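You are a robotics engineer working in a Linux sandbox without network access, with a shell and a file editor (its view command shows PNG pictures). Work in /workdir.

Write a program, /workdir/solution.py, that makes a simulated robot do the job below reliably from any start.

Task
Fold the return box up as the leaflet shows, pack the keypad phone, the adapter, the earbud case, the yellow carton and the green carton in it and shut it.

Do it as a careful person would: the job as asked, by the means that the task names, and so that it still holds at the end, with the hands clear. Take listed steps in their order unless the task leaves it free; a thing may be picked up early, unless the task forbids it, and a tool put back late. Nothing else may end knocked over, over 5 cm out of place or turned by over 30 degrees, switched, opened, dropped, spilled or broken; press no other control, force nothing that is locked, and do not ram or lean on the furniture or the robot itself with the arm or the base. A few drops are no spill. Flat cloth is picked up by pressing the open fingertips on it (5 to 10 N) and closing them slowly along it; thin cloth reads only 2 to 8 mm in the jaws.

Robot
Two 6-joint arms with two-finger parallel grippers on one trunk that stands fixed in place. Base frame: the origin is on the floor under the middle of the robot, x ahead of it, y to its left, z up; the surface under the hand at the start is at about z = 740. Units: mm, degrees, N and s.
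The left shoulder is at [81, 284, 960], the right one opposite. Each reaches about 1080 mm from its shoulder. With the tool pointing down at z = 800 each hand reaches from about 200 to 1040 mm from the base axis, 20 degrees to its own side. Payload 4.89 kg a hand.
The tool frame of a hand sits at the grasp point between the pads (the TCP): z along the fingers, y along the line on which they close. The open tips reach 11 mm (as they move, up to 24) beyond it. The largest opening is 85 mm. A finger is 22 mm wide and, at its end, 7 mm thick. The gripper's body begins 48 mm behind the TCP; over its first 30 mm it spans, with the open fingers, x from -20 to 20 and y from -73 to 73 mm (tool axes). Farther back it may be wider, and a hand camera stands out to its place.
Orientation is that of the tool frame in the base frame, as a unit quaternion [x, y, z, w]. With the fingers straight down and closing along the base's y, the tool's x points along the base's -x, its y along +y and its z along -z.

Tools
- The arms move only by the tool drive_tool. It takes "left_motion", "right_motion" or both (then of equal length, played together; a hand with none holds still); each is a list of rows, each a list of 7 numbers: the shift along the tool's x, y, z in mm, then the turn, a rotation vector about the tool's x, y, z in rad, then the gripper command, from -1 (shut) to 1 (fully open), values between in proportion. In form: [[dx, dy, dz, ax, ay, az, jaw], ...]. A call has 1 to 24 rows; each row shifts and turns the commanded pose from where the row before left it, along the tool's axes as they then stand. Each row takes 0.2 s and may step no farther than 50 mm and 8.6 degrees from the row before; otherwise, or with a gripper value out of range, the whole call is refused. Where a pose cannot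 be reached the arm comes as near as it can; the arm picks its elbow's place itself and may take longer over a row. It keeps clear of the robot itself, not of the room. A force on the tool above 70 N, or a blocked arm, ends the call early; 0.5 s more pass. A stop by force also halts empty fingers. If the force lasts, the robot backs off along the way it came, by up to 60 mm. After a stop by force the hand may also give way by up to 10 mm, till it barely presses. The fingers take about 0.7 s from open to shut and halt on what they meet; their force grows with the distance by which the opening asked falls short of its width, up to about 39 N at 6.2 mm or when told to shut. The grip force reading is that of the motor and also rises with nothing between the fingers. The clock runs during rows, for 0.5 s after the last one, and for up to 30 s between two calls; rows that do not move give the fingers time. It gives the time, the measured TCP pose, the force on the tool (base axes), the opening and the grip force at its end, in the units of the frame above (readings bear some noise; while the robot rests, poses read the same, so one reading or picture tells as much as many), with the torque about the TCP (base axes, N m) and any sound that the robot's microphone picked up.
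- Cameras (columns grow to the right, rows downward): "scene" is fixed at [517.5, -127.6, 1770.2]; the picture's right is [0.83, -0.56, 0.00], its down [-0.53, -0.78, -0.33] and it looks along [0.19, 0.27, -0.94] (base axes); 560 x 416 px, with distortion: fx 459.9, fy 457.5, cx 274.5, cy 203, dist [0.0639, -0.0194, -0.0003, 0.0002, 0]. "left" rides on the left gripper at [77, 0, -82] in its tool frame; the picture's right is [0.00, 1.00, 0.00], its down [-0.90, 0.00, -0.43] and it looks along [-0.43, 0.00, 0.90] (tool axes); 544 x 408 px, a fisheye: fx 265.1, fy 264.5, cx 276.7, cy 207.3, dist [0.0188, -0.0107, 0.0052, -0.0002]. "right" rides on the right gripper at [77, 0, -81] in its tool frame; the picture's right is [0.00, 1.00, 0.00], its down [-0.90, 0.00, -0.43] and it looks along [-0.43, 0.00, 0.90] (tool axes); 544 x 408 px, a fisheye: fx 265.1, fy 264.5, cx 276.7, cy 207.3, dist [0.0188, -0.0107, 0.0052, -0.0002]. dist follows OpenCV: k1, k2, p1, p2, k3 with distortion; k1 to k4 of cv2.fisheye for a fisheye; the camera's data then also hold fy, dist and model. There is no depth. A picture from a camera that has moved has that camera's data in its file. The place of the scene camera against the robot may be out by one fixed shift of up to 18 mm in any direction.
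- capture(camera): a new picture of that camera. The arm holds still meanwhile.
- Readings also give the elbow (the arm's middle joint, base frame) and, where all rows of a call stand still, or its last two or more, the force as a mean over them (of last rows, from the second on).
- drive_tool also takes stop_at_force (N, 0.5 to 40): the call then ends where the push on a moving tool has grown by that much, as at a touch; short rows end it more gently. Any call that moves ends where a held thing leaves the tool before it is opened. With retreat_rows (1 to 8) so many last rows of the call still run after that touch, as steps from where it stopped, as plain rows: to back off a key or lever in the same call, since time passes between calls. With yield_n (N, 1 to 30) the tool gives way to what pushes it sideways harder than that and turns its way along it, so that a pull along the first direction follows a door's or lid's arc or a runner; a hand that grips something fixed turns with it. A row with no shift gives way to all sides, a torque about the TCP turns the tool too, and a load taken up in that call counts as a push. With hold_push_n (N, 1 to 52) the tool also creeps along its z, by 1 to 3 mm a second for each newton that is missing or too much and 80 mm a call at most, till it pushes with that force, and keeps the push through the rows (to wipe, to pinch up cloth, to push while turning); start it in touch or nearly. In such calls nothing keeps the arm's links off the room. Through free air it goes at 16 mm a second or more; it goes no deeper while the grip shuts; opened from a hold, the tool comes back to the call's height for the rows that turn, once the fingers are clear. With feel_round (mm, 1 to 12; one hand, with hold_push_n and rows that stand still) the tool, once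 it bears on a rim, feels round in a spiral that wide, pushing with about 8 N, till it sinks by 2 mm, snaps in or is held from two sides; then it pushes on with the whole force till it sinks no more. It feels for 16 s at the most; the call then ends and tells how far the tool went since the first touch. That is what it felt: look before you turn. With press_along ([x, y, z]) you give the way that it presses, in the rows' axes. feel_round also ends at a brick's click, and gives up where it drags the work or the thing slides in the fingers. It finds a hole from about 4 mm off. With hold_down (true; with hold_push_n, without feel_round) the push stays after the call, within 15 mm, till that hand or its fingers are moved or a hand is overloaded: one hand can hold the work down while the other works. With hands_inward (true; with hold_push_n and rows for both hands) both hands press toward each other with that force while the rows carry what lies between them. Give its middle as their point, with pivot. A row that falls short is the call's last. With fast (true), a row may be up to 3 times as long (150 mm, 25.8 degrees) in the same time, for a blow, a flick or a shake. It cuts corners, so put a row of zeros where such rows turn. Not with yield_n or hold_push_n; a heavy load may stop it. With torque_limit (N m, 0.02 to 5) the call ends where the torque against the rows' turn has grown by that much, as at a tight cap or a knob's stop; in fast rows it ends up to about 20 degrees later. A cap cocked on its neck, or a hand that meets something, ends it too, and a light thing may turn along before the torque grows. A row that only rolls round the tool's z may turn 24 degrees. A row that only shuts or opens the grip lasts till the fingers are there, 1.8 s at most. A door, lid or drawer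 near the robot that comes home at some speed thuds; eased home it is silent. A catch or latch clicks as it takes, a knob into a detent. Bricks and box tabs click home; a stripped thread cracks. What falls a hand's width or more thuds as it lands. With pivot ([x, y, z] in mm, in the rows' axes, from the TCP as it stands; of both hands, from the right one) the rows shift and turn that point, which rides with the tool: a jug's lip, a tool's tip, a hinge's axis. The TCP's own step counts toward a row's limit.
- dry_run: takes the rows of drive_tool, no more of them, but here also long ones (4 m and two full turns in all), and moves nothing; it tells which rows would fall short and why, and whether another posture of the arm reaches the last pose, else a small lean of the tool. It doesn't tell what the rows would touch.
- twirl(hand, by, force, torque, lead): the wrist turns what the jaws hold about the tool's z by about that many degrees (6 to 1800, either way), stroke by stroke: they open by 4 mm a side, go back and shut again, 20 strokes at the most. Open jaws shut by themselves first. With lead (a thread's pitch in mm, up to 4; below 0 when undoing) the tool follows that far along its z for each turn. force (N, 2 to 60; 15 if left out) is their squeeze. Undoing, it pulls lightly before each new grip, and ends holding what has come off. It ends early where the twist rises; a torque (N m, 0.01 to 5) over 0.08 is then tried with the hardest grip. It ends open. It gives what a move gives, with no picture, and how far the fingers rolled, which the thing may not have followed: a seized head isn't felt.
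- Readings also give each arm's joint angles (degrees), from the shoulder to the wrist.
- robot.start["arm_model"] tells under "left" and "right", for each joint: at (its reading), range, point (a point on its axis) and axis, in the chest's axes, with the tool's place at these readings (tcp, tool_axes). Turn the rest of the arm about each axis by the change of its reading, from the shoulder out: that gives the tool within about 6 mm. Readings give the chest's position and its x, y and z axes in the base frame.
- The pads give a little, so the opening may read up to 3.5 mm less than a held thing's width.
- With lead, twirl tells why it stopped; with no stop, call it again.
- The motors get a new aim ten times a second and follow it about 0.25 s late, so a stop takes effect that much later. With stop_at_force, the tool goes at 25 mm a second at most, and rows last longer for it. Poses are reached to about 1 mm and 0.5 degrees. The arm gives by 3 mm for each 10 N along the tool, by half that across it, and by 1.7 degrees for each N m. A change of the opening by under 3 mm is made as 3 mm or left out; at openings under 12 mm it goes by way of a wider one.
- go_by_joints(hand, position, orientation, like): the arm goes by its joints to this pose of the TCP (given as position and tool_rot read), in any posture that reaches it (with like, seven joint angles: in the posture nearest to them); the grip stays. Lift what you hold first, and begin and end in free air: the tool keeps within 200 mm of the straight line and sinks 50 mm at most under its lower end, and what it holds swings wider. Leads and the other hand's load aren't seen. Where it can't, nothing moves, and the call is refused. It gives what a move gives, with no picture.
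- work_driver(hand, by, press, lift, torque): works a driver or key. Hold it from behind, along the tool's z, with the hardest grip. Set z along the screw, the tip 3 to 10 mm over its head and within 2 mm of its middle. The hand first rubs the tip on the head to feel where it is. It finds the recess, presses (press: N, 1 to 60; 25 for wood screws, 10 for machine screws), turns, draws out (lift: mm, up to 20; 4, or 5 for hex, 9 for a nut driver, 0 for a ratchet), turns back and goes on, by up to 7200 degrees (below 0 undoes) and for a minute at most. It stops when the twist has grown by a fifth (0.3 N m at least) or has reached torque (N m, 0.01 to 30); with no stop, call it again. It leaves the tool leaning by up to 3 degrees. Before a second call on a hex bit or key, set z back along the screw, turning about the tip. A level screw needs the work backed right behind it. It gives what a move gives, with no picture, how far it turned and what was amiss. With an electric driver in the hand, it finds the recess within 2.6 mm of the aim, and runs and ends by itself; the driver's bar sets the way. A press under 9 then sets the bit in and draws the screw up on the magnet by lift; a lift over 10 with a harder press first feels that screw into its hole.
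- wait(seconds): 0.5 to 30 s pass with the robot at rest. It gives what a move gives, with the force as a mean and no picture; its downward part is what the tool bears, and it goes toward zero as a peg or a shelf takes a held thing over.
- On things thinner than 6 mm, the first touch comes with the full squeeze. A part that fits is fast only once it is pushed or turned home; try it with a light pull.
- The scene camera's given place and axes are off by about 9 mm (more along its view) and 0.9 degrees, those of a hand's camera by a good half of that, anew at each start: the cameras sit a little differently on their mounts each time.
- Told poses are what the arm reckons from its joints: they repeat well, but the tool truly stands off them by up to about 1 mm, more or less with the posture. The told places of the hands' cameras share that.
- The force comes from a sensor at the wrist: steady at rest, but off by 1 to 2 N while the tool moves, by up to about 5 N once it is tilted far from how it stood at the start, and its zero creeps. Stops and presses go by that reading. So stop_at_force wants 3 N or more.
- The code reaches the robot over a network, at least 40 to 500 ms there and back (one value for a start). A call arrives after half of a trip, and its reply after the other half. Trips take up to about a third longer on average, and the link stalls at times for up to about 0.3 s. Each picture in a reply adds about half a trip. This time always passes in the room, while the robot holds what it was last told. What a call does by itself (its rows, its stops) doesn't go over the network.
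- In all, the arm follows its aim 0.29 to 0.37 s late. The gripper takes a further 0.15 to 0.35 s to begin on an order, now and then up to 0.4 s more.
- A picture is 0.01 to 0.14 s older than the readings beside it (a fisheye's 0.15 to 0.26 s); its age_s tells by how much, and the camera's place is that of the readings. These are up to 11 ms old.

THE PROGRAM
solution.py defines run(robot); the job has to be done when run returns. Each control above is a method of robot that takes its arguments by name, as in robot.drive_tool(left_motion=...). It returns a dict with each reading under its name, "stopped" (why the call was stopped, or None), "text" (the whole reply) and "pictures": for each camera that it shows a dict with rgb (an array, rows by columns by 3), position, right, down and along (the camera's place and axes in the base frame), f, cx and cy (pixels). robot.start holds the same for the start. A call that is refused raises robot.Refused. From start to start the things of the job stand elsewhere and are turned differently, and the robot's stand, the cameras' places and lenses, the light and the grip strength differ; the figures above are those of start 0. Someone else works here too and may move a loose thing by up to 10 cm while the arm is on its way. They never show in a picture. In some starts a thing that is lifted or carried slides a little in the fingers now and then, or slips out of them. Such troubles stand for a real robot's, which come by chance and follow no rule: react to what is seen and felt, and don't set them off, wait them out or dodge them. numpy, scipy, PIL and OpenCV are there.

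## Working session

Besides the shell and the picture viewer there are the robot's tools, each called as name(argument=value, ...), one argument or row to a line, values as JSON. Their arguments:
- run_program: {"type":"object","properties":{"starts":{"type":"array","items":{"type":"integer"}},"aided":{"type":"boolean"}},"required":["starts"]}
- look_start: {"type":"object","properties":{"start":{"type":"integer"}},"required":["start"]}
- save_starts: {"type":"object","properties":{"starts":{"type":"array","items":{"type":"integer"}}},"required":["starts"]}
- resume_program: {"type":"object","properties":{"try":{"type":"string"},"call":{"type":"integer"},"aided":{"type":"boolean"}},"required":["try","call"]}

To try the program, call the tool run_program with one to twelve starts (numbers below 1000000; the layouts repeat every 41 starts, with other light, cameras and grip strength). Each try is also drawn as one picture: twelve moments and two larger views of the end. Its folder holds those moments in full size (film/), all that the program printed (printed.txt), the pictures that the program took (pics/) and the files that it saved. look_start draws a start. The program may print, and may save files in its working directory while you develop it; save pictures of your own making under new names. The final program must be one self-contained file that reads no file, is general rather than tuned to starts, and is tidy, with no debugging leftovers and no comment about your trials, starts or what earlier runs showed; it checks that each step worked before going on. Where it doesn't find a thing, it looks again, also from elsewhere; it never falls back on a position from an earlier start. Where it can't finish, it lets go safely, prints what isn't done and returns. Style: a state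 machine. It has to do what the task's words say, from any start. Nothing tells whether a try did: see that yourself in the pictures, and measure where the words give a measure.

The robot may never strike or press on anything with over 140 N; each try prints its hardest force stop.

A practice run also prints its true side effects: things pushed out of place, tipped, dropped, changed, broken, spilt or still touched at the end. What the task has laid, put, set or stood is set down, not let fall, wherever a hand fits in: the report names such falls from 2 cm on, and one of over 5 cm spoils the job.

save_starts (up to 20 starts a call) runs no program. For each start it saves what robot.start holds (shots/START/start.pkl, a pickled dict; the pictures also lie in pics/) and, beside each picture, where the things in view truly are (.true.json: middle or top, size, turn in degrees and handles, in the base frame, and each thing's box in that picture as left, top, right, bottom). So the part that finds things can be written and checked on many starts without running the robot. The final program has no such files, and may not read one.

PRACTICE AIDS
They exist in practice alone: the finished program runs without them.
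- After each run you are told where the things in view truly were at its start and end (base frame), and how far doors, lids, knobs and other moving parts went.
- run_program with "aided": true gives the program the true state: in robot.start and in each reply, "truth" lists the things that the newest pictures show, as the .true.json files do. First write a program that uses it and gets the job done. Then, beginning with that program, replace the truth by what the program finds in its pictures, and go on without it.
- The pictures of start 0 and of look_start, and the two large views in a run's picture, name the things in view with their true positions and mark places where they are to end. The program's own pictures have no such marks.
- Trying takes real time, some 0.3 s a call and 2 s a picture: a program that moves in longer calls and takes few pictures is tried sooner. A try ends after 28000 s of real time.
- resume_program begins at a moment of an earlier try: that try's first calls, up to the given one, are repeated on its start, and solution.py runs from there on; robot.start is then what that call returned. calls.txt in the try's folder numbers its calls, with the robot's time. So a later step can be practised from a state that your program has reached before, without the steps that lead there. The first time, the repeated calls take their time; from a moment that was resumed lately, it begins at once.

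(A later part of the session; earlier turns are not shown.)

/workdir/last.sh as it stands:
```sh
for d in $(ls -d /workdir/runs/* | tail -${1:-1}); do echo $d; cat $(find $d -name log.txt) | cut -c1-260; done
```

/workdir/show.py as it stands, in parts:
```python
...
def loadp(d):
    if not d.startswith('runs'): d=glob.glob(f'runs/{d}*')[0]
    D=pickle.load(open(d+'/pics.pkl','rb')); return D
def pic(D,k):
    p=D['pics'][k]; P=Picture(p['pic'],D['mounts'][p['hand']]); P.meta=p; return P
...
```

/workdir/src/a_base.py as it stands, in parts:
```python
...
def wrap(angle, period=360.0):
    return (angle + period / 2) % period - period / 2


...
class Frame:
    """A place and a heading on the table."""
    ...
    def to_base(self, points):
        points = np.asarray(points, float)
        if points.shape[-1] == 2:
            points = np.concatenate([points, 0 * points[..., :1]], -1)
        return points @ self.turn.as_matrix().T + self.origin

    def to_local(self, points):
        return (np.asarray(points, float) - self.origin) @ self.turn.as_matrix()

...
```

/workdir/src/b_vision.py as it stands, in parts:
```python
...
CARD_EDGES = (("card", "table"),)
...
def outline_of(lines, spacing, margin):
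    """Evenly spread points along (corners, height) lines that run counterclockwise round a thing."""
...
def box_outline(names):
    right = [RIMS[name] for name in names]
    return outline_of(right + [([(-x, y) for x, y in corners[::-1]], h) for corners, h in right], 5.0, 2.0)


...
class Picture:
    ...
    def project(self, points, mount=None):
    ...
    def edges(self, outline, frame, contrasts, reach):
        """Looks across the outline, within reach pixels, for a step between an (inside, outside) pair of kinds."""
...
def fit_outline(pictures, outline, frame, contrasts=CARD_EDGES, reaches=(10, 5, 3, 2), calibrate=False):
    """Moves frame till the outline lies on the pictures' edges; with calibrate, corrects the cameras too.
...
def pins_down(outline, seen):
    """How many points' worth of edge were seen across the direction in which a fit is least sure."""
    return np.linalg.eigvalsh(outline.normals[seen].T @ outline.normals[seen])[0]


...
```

resume_program(
  try="runs/043_start0",
  call=179,
  aided=true,
)

```text
start 0: the program ran to its end; ended at 719 s after 199 calls; force stops 0; side effects: none; picture: runs/046_start0/film.png
truly, at the start (base frame, mm): return box middle [745.0, 21.0, 741.0], turned -62.0 degrees; keypad phone middle [725.0, -237.0, 748.0], turned -172.0 degrees; return box inside top [747.0, 22.0, 743.0], turned -62.0 degrees; adapter middle [917.0, 323.0, 749.0], turned 62.0 degrees; earbud case middle [616.0, 369.0, 749.0], turned 32.0 degrees; yellow carton middle [919.0, -208.0, 749.0], turned -59.0 degrees; green carton middle [785.0, 379.0, 748.0], turned 162.0 degrees; return box right front ear middle [740.0, -143.0, 741.0], turned to 0.0 degrees (shut 90.0, open 0.0); return box inner wall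 middle [632.0, -40.0, 741.0], turned to -0.0 degrees (shut 90.0, open 0.0); return box wall top middle [653.0, -29.0, 741.0], turned to -0.0 degrees (shut 90.0, open 0.0); return box front wall middle [674.0, -18.0, 741.0], turned to -0.0 degrees (shut 90.0, open 0.0); return box right side middle [813.0, -104.0, 741.0], turned to 0.0 degrees (shut 90.0, open 0.0); return box left back ear middle [748.0, 184.0, 741.0], turned to 0.0 degrees (shut 90.0, open 0.0); return box left lid wing middle [823.0, 213.0, 741.0], turned to 0.0 degrees (shut 90.0, open 0.0); return box left side middle [677.0, 146.0, 741.0], turned to 0.0 degrees (shut 90.0, open 0.0); return box left front ear middle [605.0, 106.0, 741.0], turned to 0.0 degrees (shut 90.0, open 0.0)
truly, at the end (base frame, mm): return box middle [724.0, 1.0, 741.0], turned -91.0 degrees; keypad phone middle [751.0, -48.0, 751.0], turned 179.0 degrees; return box inside top [726.0, 1.0, 743.0], turned -91.0 degrees; adapter middle [702.0, 3.0, 752.0], turned -1.0 degrees; earbud case middle [706.0, 72.0, 752.0], turned 89.0 degrees; yellow carton middle [755.0, 55.0, 752.0], turned 0.0 degrees; green carton middle [703.0, -69.0, 751.0], turned 179.0 degrees; return box left side middle [726.0, 122.0, 762.0], turned to 90.3 degrees (shut 90.0, open 0.0); return box right side middle [722.0, -121.0, 762.0], turned to 90.4 degrees (shut 90.0, open 0.0); return box right lid wing middle [783.0, -117.0, 828.0], turned to 90.1 degrees (shut 90.0, open 0.0); return box left lid wing middle [787.0, 115.0, 828.0], turned to 98.8 degrees (shut 90.0, open 0.0); return box right back ear middle [781.0, -98.0, 762.0], turned to 86.9 degrees (shut 90.0, open 0.0); return box left back ear middle [784.0, 98.0, 762.0], turned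 to 88.3 degrees (shut 90.0, open 0.0); return box wall top middle [667.0, 2.0, 783.0], turned to 82.3 degrees (shut 90.0, open 0.0); return box lid flap middle [778.0, 0.0, 894.0], turned to 33.8 degrees (shut 90.0, open 0.0); return box front wall middle [664.0, 2.0, 762.0], turned to 89.3 degrees (shut 90.0, open 0.0)
truly, parts that move: return box right front ear turns from 90 (shut) to 0 (open) degrees: 0 at the start, 0 to 89.5 on the way, 89.5 at the end; return box inner wall turns from 90 (shut) to 0 (open) degrees: -0 at the start, -0 to 96.9 on the way, 96.6 at the end; return box wall top turns from 90 (shut) to 0 (open) degrees: -0 at the start, -0 to 82.3 on the way, 82.3 at the end; return box front wall turns from 90 (shut) to 0 (open) degrees: -0 at the start, -0 to 90.6 on the way, 89.3 at the end; return box right side turns from 90 (shut) to 0 (open) degrees: 0 at the start, 0 to 90.5 on the way, 90.4 at the end; return box left back ear turns from 90 (shut) to 0 (open) degrees: 0 at the start, 0 to 90 on the way, 88.3 at the end; return box left lid wing turns from 90 (shut) to 0 (open) degrees: 0 at the start, 0 to 172 on the way, 98.8 at the end; return box left side turns from 90 (shut) to 0 (open) degrees: 0 at the start, 0 to 90.5 on the way, 90.3 at the end
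```

```bash
cd /workdir && bash last.sh | grep -v -E "bear_on|look|withdraw" | cut -c1-170
```

```text
/workdir/runs/046_start0
=== flap after call 179 [0] box [720.2 2.4 740.0 -90.9]
180 [347] lift  l[-53.0 160.6 84.9] F[-1.2 -0.3 0.3] w0  RS=90
181 [349] hold_for  r[79.4 51.9 201.8] F[0.7 -0.5 0.5] w0  
185 [356] hold_down  l[-21.9 160.4 25.6] F[-4.1 -13.5 39.5] w0  
186 [358] watch_box  r[80.3 52.2 202.1] F[0.3 -0.6 0.7] w0  
189 [361] watch_box  r[120.3 22.0 252.6] F[0.3 -0.2 0.9] w0  IW=97
192 [365] catch_edge  r[78.3 259.4 96.2] F[-0.1 -1.3 0.6] w0   box[0.6 -1.9]-0.3
193 [366] catch_edge  r[77.3 259.6 48.2] F[0.1 -1.2 0.3] w0   box[0.6 -1.9]-0.3
194 [369] catch_edge  r[77.4 259.9 24.4] F[0.2 -1.4 0.6] w0 stopped in row  box[0.6 -1.9]-0.3
195 [370] catch_edge  r[77.8 255.0 24.2] F[-0.0 0.5 2.3] w0   box[0.6 -1.9]-0.3
196 [372] catch_edge  r[77.2 250.4 24.3] F[-2.6 10.8 0.7] w0   box[0.6 -1.9]-0.3
197 [373] catch_edge  r[77.2 250.0 24.8] F[-1.6 17.0 1.4] w0   box[0.6 -1.9]-0.3
198 [376] fold_over  r[77.8 246.1 38.8] F[-1.1 14.1 -0.7] w0  LF=26 box[0.6 -1.9]-0.3
199 [380] fold_over  r[77.5 250.0 26.0] F[-1.5 15.2 1.1] w0  LF=12 box[0.6 -1.9]-0.3
200 [383] fold_over  r[77.9 213.1 52.6] F[-0.6 4.0 0.3] w0  LF=101 box[0.6 -1.9]-0.3
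201 [385] crease_flap  r[77.8 240.0 104.1] F[-0.2 -1.0 0.2] w0  LF=50 box[0.6 -1.9]-0.3
=== wings after call 201 [385] box [720.9 1.5 740.0 -90.7]
202 [387] watch_box  r[79.5 51.8 201.9] F[-0.3 -0.8 0.7] w0   box[0.6 -1.9]-0.3
205 [390] watch_box  r[119.8 21.5 252.4] F[-0.1 0.1 0.9] w0   box[0.6 -1.9]-0.3
208 [395] catch_edge  r[168.6 161.4 93.6] F[0.3 0.0 0.7] w0   box[0.8 -2.0]-0.1
209 [396] catch_edge  r[168.1 162.9 46.0] F[0.2 0.0 0.8] w0   box[0.8 -2.0]-0.1
210 [398] catch_edge  r[168.8 162.4 23.3] F[0.1 0.0 1.2] w0 stopped in row  box[0.8 -2.0]-0.1
211 [400] catch_edge  r[164.0 162.1 23.2] F[1.8 0.8 3.1] w0   box[0.8 -2.0]-0.1
212 [401] catch_edge  r[161.7 162.1 23.4] F[11.1 -0.0 3.6] w0   box[0.8 -2.0]-0.1
213 [405] fold_over  r[159.1 162.6 35.8] F[13.3 -0.2 0.6] w0  RLW=23
214 [408] fold_over  r[161.4 163.0 23.3] F[10.7 -0.5 3.0] w0  RLW=7
215 [412] fold_over  r[102.6 162.7 29.6] F[3.2 -1.3 6.2] w0  RLW=172
216 [416] crease_wing  r[102.6 162.8 29.6] F[3.7 -0.4 6.7] w0  
217 [418] crease_wing  r[135.9 162.0 91.2] F[0.1 0.5 0.7] w0  RLW=100
218 [422] watch_box  r[80.3 52.4 202.2] F[0.1 -0.2 0.8] w0  
221 [425] watch_box  r[120.0 21.5 251.5] F[-0.5 -0.3 0.9] w0  
224 [428] lift  l[-21.1 159.7 82.9] F[-1.2 -0.1 0.1] w0  
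225 [430] hold_for  l[-80.2 51.9 203.1] F[0.2 0.3 -0.6] w0  FW=89
229 [438] hold_down  r[22.2 160.2 24.1] F[3.9 -14.0 40.3] w0  
230 [440] watch_box  l[-80.0 52.2 203.2] F[-0.2 0.1 -0.6] w0  
233 [445] catch_edge  l[-168.4 162.2 94.2] F[-0.0 -0.2 0.0] w0   box[-0.6 -0.1]-1.2
234 [447] catch_edge  l[-167.8 162.0 46.7] F[0.2 -0.1 0.2] w0   box[-0.6 -0.1]-1.2
235 [449] catch_edge  l[-167.9 162.3 24.5] F[-0.1 -0.2 0.6] w0 stopped in row  box[-0.6 -0.1]-1.2
236 [450] catch_edge  l[-163.7 162.5 24.9] F[-1.6 0.0 1.6] w0   box[-0.6 -0.1]-1.2
237 [452] catch_edge  l[-159.2 162.6 24.7] F[-5.5 0.8 2.2] w0   box[-0.6 -0.1]-1.2
238 [453] catch_edge  l[-159.0 162.6 24.7] F[-10.2 -0.9 2.7] w0   box[-0.6 -0.1]-1.2
239 [456] fold_over  l[-156.3 162.5 37.4] F[-11.3 1.3 -0.9] w0  LLW=23 box[-0.6 -0.1]-1.2
240 [460] fold_over  l[-158.7 162.3 24.8] F[-9.8 -1.6 2.7] w0  LLW=7 box[-0.6 0.9]-1.2
241 [464] fold_over  l[-102.0 162.2 30.6] F[-2.9 -2.4 5.8] w0  LLW=172 box[-0.6 0.9]-1.2
242 [468] crease_wing  l[-102.0 162.3 30.6] F[-3.0 -2.3 5.6] w0   box[-0.6 0.9]-1.2
243 [470] crease_wing  l[-135.4 161.6 92.7] F[0.1 -0.5 -0.5] w0  LLW=100 box[-0.6 0.9]-1.2
244 [473] watch_box  l[-79.8 51.5 201.8] F[0.1 0.3 -0.8] w0   box[-0.6 0.9]-1.2
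=== back_wall after call 245 [473] box [721.1 0.2 740.0 -89.7]
248 [479] lift  r[22.4 160.6 101.0] F[0.1 -0.3 -0.3] w0   box[-0.8 -0.1]-1.3
249 [482] watch_box  r[80.3 10.5 203.6] F[0.4 0.7 0.8] w0   box[-0.8 -0.1]-1.3
252 [486] watch_box  r[120.0 -19.2 253.9] F[0.8 -0.4 0.8] w0   box[-0.8 -0.1]-1.3
255 [489] hold_front_wall  r[149.8 10.0 214.3] F[0.3 0.1 1.4] w0   box[0.7 -2.4]0.3
259 [498] hold_down  l[-19.8 -77.5 62.0] F[0.1 -3.4 18.5] w0  
262 [501] raise_back_wall  r[115.9 166.1 94.8] F[0.5 -0.1 1.8] w30   box[-1.4 -1.8]-0.4
263 [505] raise_back_wall  r[115.7 166.2 33.6] F[0.5 0.1 1.7] w30   box[-1.4 -1.8]-0.4
264 [506] grip  r[116.1 166.1 34.2] F[2.5 1.8 1.7] w3  RLW=90 box[-1.4 -1.8]-0.4
265 [511] raise_back_wall  r[117.4 31.5 120.4] F[6.3 5.1 11.0] w3  L=-8 RBE=90 box[-0.4 -2.8]-0.4
266 [513] raise_back_wall  r[116.6 86.5 115.5] F[3.1 -2.5 5.4] w3  L=11 RBE=87 box[-1.4 -1.8]-0.4
267 [515] grip  r[116.3 86.7 115.7] F[1.0 -0.5 2.1] w26  L=0
268 [517] raise_back_wall  r[116.6 58.1 203.0] F[0.9 -0.4 1.9] w26  BW=43
270 [522] lift  l[-22.9 -75.9 94.9] F[0.1 0.8 -1.5] w0  FW=89
=== pack after call 272 [525] box [723.8 -0.4 740.0 -90.6]
273 [529] pick  r[288.1 27.1 109.4] F[0.8 0.2 1.5] w58  
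276 [532] pick  r[271.1 25.8 52.9] F[0.5 0.5 1.7] w58  
277 [534] pick  r[271.3 25.5 26.2] F[0.4 -0.1 1.4] w58  
278 [537] grip  r[271.3 25.4 26.3] F[0.2 0.0 1.4] w44  
279 [538] carry  r[271.1 25.4 75.2] F[0.5 0.2 -0.2] w44  
280 [539] carry  r[214.5 25.7 74.8] F[0.8 0.3 -0.3] w44  
281 [542] carry  r[49.3 26.4 75.3] F[0.8 0.0 0.2] w44  
282 [545] carry  r[49.0 25.7 29.4] F[0.8 0.8 1.6] w44 stopped in row 
283 [547] grip  r[47.8 25.6 29.4] F[0.8 0.1 1.0] w54  
284 [549] carry  r[47.6 25.5 114.1] F[0.3 0.0 0.6] w54  
=== pack after call 284 [549] box [723.8 -0.4 740.0 -90.6]
285 [554] pick  r[236.2 193.5 112.7] F[0.5 -0.2 1.8] w51  
288 [556] pick  r[245.7 175.9 53.1] F[0.3 0.1 1.7] w51  
289 [558] pick  r[246.0 175.5 26.4] F[0.1 0.5 1.5] w51  
290 [561] grip  r[246.0 175.6 26.7] F[0.1 0.2 1.7] w37  
291 [562] carry  r[246.3 175.7 75.6] F[0.4 0.1 0.1] w37  
292 [564] carry  r[214.8 28.4 75.8] F[0.3 0.6 1.0] w37  
293 [567] carry  r[-55.0 28.4 76.0] F[1.1 -0.5 1.0] w37  
294 [570] carry  r[-55.2 28.8 32.9] F[0.5 0.1 2.5] w37 stopped in row 
295 [571] grip  r[-55.2 28.8 32.9] F[0.5 -0.1 1.9] w47  
296 [573] carry  r[-55.1 29.0 117.3] F[0.9 -0.3 0.8] w47  
=== pack after call 296 [573] box [723.8 -0.4 740.0 -90.6]
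299 [580] pick  l[-372.3 77.2 107.3] F[0.1 0.2 -0.7] w71  
302 [583] pick  l[-381.3 58.6 51.0] F[-0.1 -0.3 0.0] w71  
303 [585] pick  l[-381.3 58.4 24.2] F[0.2 0.0 -0.2] w71  
304 [587] grip  l[-381.2 58.5 24.6] F[0.0 -0.1 2.3] w56  
305 [588] carry  l[-381.2 58.3 73.7] F[-0.1 0.3 -1.0] w56  
306 [591] carry  l[-215.7 -20.8 73.2] F[0.2 0.1 -0.5] w56  
307 [593] carry  l[68.8 -21.1 73.5] F[-0.4 0.3 -0.8] w56  
308 [596] carry  l[68.4 -21.0 27.8] F[0.5 0.3 1.1] w56 stopped in row 
309 [598] grip  l[69.2 -21.6 27.8] F[-0.3 0.2 0.1] w67  
310 [600] carry  l[69.2 -21.4 113.1] F[-0.1 -0.1 -0.8] w67  
=== pack after call 310 [600] box [723.8 -0.4 740.0 -90.6]
311 [604] pick  l[-343.0 201.0 110.0] F[-0.3 -0.0 0.0] w58  
314 [607] pick  l[-327.4 190.1 52.0] F[-0.0 0.4 0.0] w58  
315 [609] pick  l[-328.2 190.9 25.8] F[-0.0 0.2 -0.2] w58  
316 [611] grip  l[-328.0 190.8 25.8] F[-0.2 0.3 -0.1] w44  
317 [612] carry  l[-328.0 190.5 74.3] F[-0.3 -0.2 -1.2] w44  
318 [614] carry  l[-215.1 -21.1 75.3] F[-0.1 0.4 -0.9] w44  
319 [616] carry  l[-2.4 -20.8 75.6] F[-0.3 0.6 -0.8] w44  
320 [620] carry  l[-3.1 -20.8 28.6] F[-0.1 0.2 0.6] w44 stopped in row 
321 [621] grip  l[-3.1 -20.8 28.6] F[-0.1 0.2 0.0] w54  
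322 [623] carry  l[-3.4 -21.1 113.5] F[0.2 0.6 -0.7] w54  
=== pack after call 322 [623] box [723.8 -0.4 740.0 -90.6]
323 [625] pick  l[-356.2 -101.4 110.2] F[0.2 0.0 -0.5] w62  
326 [628] pick  l[-367.5 -110.7 51.6] F[0.3 0.1 0.0] w62  
327 [630] pick  l[-368.6 -110.4 25.8] F[-0.1 0.2 0.0] w62  
328 [632] grip  l[-368.5 -110.5 26.0] F[-0.1 0.1 0.0] w48  
329 [634] carry  l[-368.1 -111.0 74.4] F[-0.1 0.2 -1.2] w48  
330 [636] carry  l[-214.8 -18.4 74.4] F[-0.6 -0.0 -0.8] w48  
331 [639] carry  l[-72.9 -18.8 74.3] F[-0.1 -0.0 -0.7] w48  
332 [642] carry  l[-72.9 -18.9 29.1] F[-0.1 -0.2 1.5] w48 stopped in row 
333 [644] grip  l[-72.0 -19.5 29.2] F[0.0 0.0 0.0] w59  
334 [646] carry  l[-71.7 -19.0 114.4] F[-0.1 -0.0 -0.7] w59  
=== pack after call 334 [646] box [723.8 -0.4 740.0 -90.6]
337 [654] watch_box  r[80.8 9.3 202.9] F[-0.2 0.2 0.6] w0  
340 [658] watch_box  r[118.9 -20.3 254.1] F[-0.3 0.2 0.6] w0  
=== shut after call 341 [658] box [724.7 1.5 740.0 -91.2]
343 [661] watch_box  r[79.0 10.4 202.8] F[0.3 0.1 1.1] w0  
346 [664] watch_box  r[120.2 -20.1 254.3] F[-0.1 0.1 0.4] w0  
349 [667] hold_front_wall  r[150.1 10.1 214.7] F[0.4 -0.4 1.1] w0   box[1.0 -2.4]0.5
353 [675] hold_down  l[-19.0 -76.4 62.7] F[-1.8 -4.5 21.2] w0  FW=91 box[1.0 -2.4]0.5
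356 [678] swing_lid  r[45.5 109.9 216.3] F[-0.1 -1.6 -0.1] w0   box[-1.7 -2.7]-0.2
357 [680] swing_lid  r[44.2 197.6 109.0] F[-0.4 -0.8 -0.2] w0   box[-1.7 -2.7]-0.2
358 [682] swing_lid  r[12.5 86.8 161.2] F[0.3 -0.4 -0.4] w0  BW=80 L=5 box[-1.7 -1.7]-0.2
359 [684] swing_lid  r[6.8 4.1 108.6] F[-1.7 0.4 3.3] w0  BW=91 L=56 box[-1.7 -1.7]-0.2
360 [685] swing_lid  r[6.9 43.2 81.6] F[1.0 -0.8 5.6] w0  L=58 RBE=90 box[-1.7 -1.7]-0.2
361 [687] tuck_flap  l[-22.9 -115.6 77.1] F[0.5 1.3 -1.1] w0  FW=89 LBE=90 box[-1.7 -1.7]-0.2
362 [688] tuck_flap  r[6.7 41.9 78.3] F[-0.4 0.4 4.8] w0  L=64 box[-1.7 -1.7]-0.2
363 [690] tuck_flap  l[-3.6 -96.0 75.0] F[-1.5 -0.3 0.5] w0   box[-1.7 -1.7]-0.2
364 [693] tuck_flap  l[-2.6 -56.5 71.5] F[-3.5 -4.9 0.6] w0  L=60 LF=108 box[-1.7 -1.7]-0.2
365 [695] tuck_flap  r[7.2 44.2 72.7] F[1.4 3.0 14.1] w0  BW=86 L=76 LF=110 box[-1.7 -1.7]-0.2
366 [697] tuck_flap  l[-102.1 -114.7 132.5] F[-1.0 -0.0 0.2] w0  L=81 LF=92 box[-1.7 -1.7]-0.2
367 [699] tuck_flap  r[6.1 41.9 111.0] F[0.2 0.3 -0.2] w0  BW=75 L=56 LF=60 box[-1.7 -2.7]-0.2
370 [704] lid_height  r[-1.0 -32.1 112.6] F[-0.3 0.9 1.6] w0  BW=90 L=66 box[-1.7 -2.7]-0.2
371 [706] lid_height  r[-0.4 -31.9 84.4] F[0.4 0.4 1.2] w0 stopped in row L=82 LF=47 box[-1.7 -1.7]-0.2
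372 [709] shut  r[-0.2 -30.4 71.0] F[0.9 -5.3 15.7] w0  BW=87 L=91 LF=10 box[-1.7 -1.7]-0.2
373 [710] lift  r[0.1 -29.8 94.7] F[-0.5 0.3 1.0] w0  L=79 LF=31 box[-1.7 -1.7]-0.2
374 [711] lid_height  r[0.2 -30.0 119.2] F[-0.0 0.4 1.3] w0  BW=83 L=69 box[-1.7 -1.7]-0.2
375 [714] lid_height  r[0.5 -30.1 76.4] F[-0.5 0.4 2.2] w0 stopped in row BW=87 L=88 box[-1.7 -1.7]-0.2
376 [715] lift  r[0.1 -30.1 104.8] F[-0.1 0.2 0.4] w0  BW=84 L=76 box[-1.7 -1.7]-0.2
!!! the lid doesn't stay down
END 718.8 BW=51 FW=89 IW=97 L=50 LBE=88 LF=34 LLW=100 LS=90 RBE=87 RFE=90 RLW=90 RS=90 WT=82
```

View /workdir/runs/046_start0/film.png

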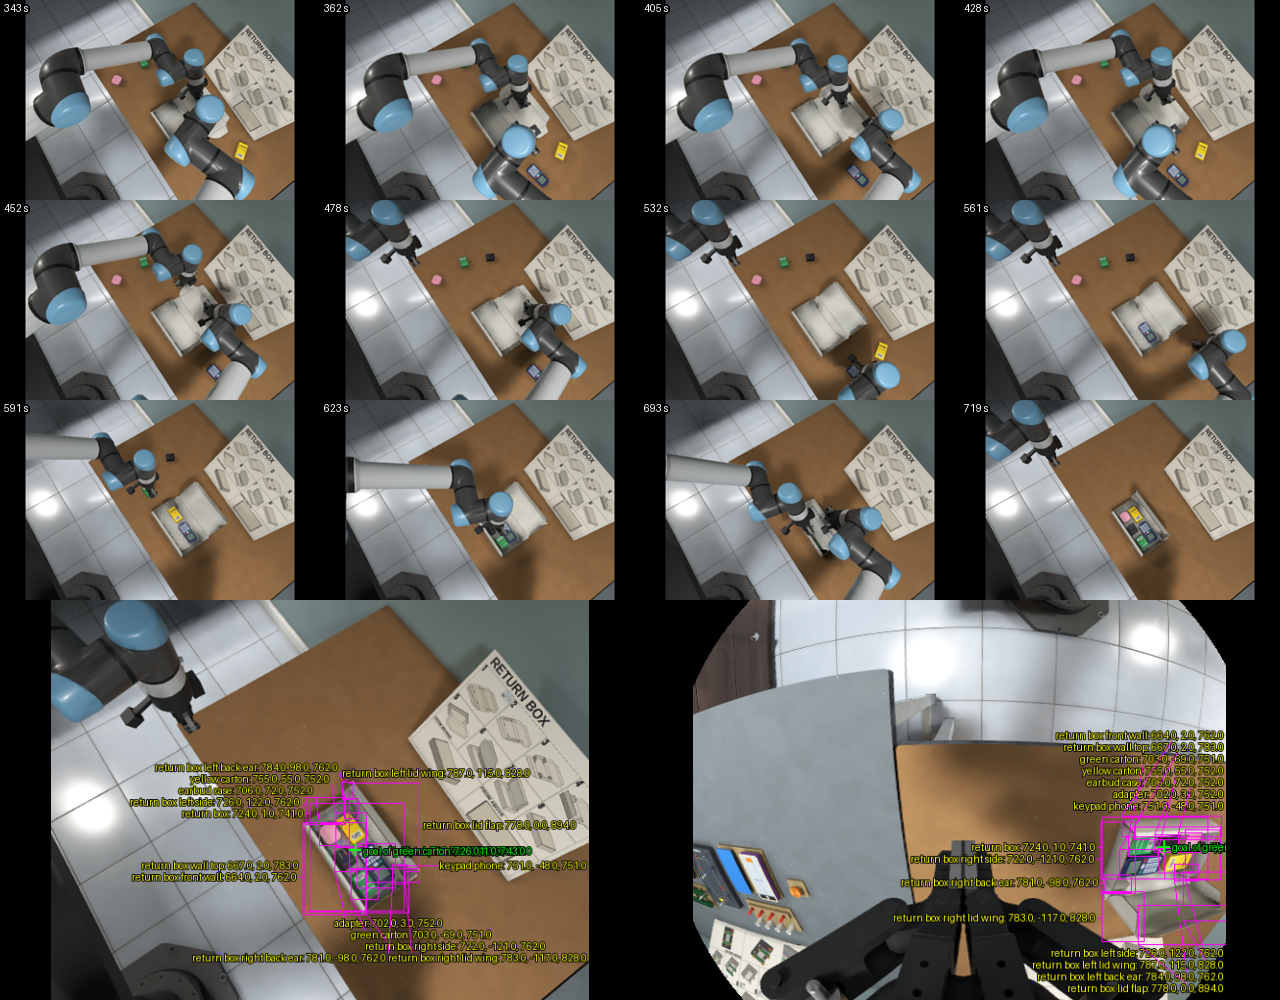

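```bash
cd /workdir && grep "look " runs/046_start0/log.txt | grep -E "left|right" | cut -c1-60 | tr '\n' ';'; sed -n 404,440p prim.py
```

```text
188 [358] look right0 ;191 [361] look right1 ;204 [387] look right2  box[0.6 -1.9]-0.3;207 [390] look right3  box[0.6 -1.9]-0.3;220 [422] look right4 ;223 [425] look right5 ;232 [440] look left6 ;246 [473] look left7  box[-0.6 0.9]-1.2;251 [482] look right8  box[-0.8 -0.1]-1.3;254 [486] look right9  box[-0.8 -0.1]-1.3;261 [498] look right10 ;275 [529] look right11 RFE=90;287 [554] look right12 ;301 [580] look left13 ;313 [604] look left14 ;325 [625] look left15 ;339 [654] look right16 ;342 [658] look right17 ;345 [661] look right18 ;348 [664] look right19 ;355 [675] look right20  box[1.0 -2.4]0.5;def shut2(b,x=5,xl=0,d=40):
    h='right'; la=rad(22)
    def Q(p,dz=0,t=0,tip=11):
        R=b.Rb*Rot.from_euler('x',-t,degrees=True)*frame((-np.sin(la),0,-np.cos(la)),(-1,0,0))
        return (b.W((x,p[0],p[1]+dz))-R.apply((tip,-7,24)),R,-1)
    b.go('slide',**{h:[Q(lidpt(90,l,dd),dz,t) for l,dd,dz,t in ((60,60,-1,5),(62,d,-3,12))]})
    b.sync('left'); b.go('off',left=[b.rel('left',[0,-15,15]),b.rel('left',[0,-40,25])])
    b.go('down',**{h:Q(lidpt(90,67,d),-3,12)})
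    b.cap('scene'); b.cap('left')
    t=rad(4)
    T=lambda y,z:b.P((xl,y,z),z=(.4,np.sin(t),-.92),jaw=-1,tip=(-11,7,24))
    b.go('pre',left=[T(-85,61)])
    for y,z in ((-68,61),(-62,54),(-56,49),(-50,48),(-43,48)):
        b.go('tuck',left=T(y,z))
    b.cap('scene'); b.cap('left')
    for dz in (-6,-10,-14,-18,-22):
        b.go('down',**{h:Q(lidpt(90,67,d),dz,12)})
    b.go('off',left=[b.rel('left',[0,-30,10]),b.rel('left',[-100,-60,60])])
    b.go('up',**{h:b.rel(h,[0,0,10])})
    b.go('up',**{h:b.rel(h,[0,0,10])})
    b.go('up',**{h:b.rel(h,[0,0,30])})
    b.go('over',**{h:Q(lidpt(90,70,90))})
    for l in (80,85,90,93,96):
        b.go('push',**{h:[Q(lidpt(90,l,90))]})
        if b.last['right_wrist_force'][2]>15: break
    b.go('up',**{h:b.rel(h,[0,0,100])})
    b.note(b.r.wait(seconds=5)); b.cap('scene'); b.cap('right')
```

```bash
cd /workdir && python show.py 046 0 9 18 20
```

```text
pins 44.0 bare 0.12 seen 0.51 [-1.62 -0.92] -0.5433801060558636
pins 22.0 bare 0.00 seen 0.68 [-1.42  2.34] -1.5460607632913224
pins 18.0 bare 0.16 seen 0.73 [-2.83  0.1 ] 0.17109154065369125
pins 21.0 bare 0.05 seen 0.64 [2.64 0.34] 0.7647715681567888
```

View /workdir/v/a.png

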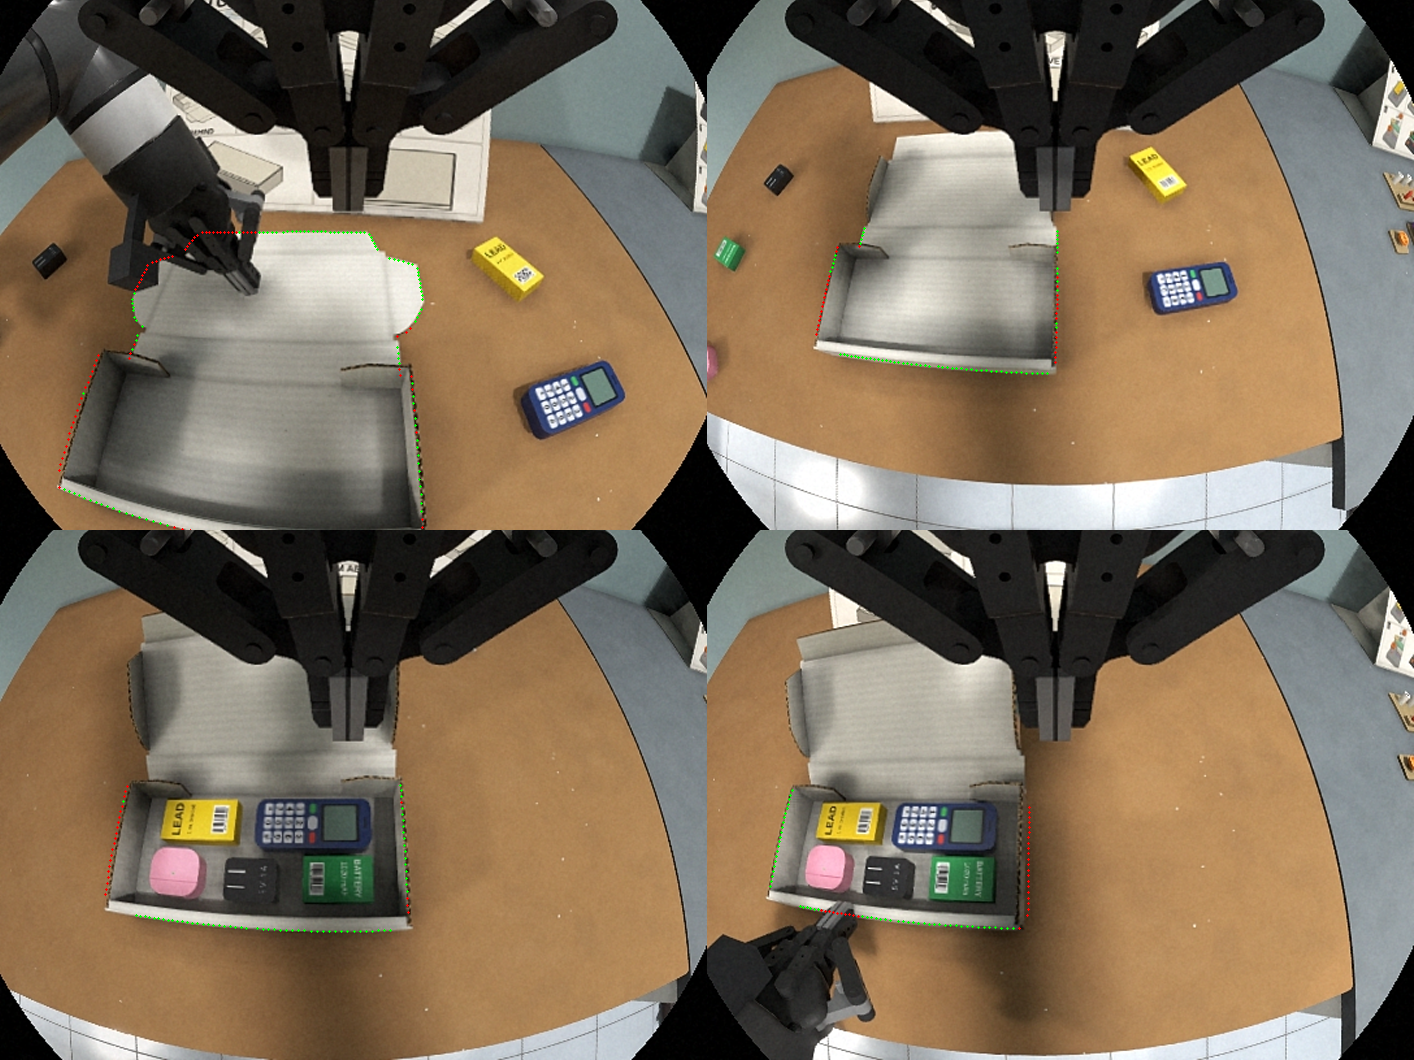

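```bash
cd /workdir && cat > e2.py <<'E'
from show import *
def truthframe(P):
    T={t['name']:t for t in P.meta['truth']}; return T
for d,ks in (('043',(-2,-1)),('046',range(0,10))):
  D=loadp(d)
  for k in ks:
    P=pic(D,k); F=Frame(*P.meta['box']); rims=[r for r in P.meta['rims'] if 'raised' not in r]
    if len(rims)>1:
        O=box_outline(rims); F,seen=fit_outline([P],O,F); pins=pins_down(O,seen)
    else: pins=0
    T=truthframe(P); b=T['return box']
    out=f"{d} {k} {P.meta['hand']} cam {F.to_local(P.place)} pins {pins:.0f} truth {F.to_local(b['centre'])[:2]} {wrap(b['yaw']-F.yaw):.1f}"
    for name,line,h in (('L',[(-120.1,50),(-120.1,-50)],41.7),('R',[(120.1,-50),(120.1,50)],41.7),('F',[(-115,-60.6),(115,-60.6)],44.3)):
        O=outline_of([(line,h)],5,2); sil=P.silhouette
        P.silhouette=lambda o,f:np.column_stack([o.points,o.heights])
        found,pts,px,ac=P.edges(O,F,CARD_EDGES,5); P.silhouette=sil
        if len(found):
            n=np.column_stack([O.normals[found],0*found]); sc=((P.project(F.to_base(pts+n))-P.project(F.to_base(pts)))*ac).sum(-1)
            off=((px-P.project(F.to_base(pts)))*ac).sum(-1)/sc
            out+=f" {name} n{len(found)} {np.median(off):.1f}±{off.std():.1f}"
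    print(out)
E
python e2.py
```

```text
043 -2 right cam [ 70.78 -66.94 285.4 ] pins 20 truth [ 0.56 -0.9 ] -0.4 L n9 0.2±0.3 R n19 0.1±0.6 F n45 2.5±0.3
043 -1 right cam [ 69.31 -47.01 253.  ] pins 36 truth [ 0.31 -0.28] -0.3 L n17 2.6±1.0 R n19 -0.2±0.4 F n15 1.0±0.1
046 0 right cam [ 80.15 -46.22 252.  ] pins 27 truth [ 0.78 -0.05] -0.2 L n15 2.6±0.5 R n19 0.0±0.4 F n17 0.7±0.2
046 1 right cam [120.39 -76.83 302.4 ] pins 27 truth [ 0.57 -0.27] -0.2 L n16 2.4±0.8 R n13 -0.2±0.4 F n45 2.9±0.4
046 2 right cam [ 80.17 -47.56 251.1 ] pins 0 truth [ 0.57 -1.89] -0.3 L n14 3.4±0.7 R n19 -0.4±0.2 F n16 2.4±0.1
046 3 right cam [120.26 -77.75 301.6 ] pins 0 truth [ 0.57 -1.89] -0.3 L n15 2.6±0.7 R n14 -0.3±0.4 F n45 4.4±0.5
046 4 right cam [ 80.42 -47.35 251.8 ] pins 0 truth [ 0.78 -1.  ] -0.1 L n15 2.9±0.4 R n19 0.0±0.3 F n17 1.8±0.1
046 5 right cam [119.9  -77.93 301.2 ] pins 0 truth [ 0.78 -1.  ] -0.1 L n15 3.0±0.7 R n14 -0.4±0.4 F n45 4.0±0.5
046 6 left cam [-81.33 -48.83 253.2 ] pins 0 truth [ 1.12 -1.59] -0.1 L n19 0.7±0.4 R n19 1.0±0.3 F n15 1.7±0.1
046 7 left cam [-81.27 -48.83 251.8 ] pins 0 truth [-0.61  0.9 ] -1.2 L n19 2.1±0.7 R n19 -0.3±0.6 F n15 0.5±0.4
046 8 right cam [ 81.18 -65.86 284.3 ] pins 0 truth [-0.83 -0.09] -1.3 L n19 1.7±0.7 R n19 -1.6±0.6 F n45 1.5±1.2
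046 9 right cam [119.85 -95.54 334.8 ] pins 0 truth [-0.83 -0.09] -1.3 L n19 2.0±0.9 R n16 -1.8±1.5 F n45 3.5±1.8
```

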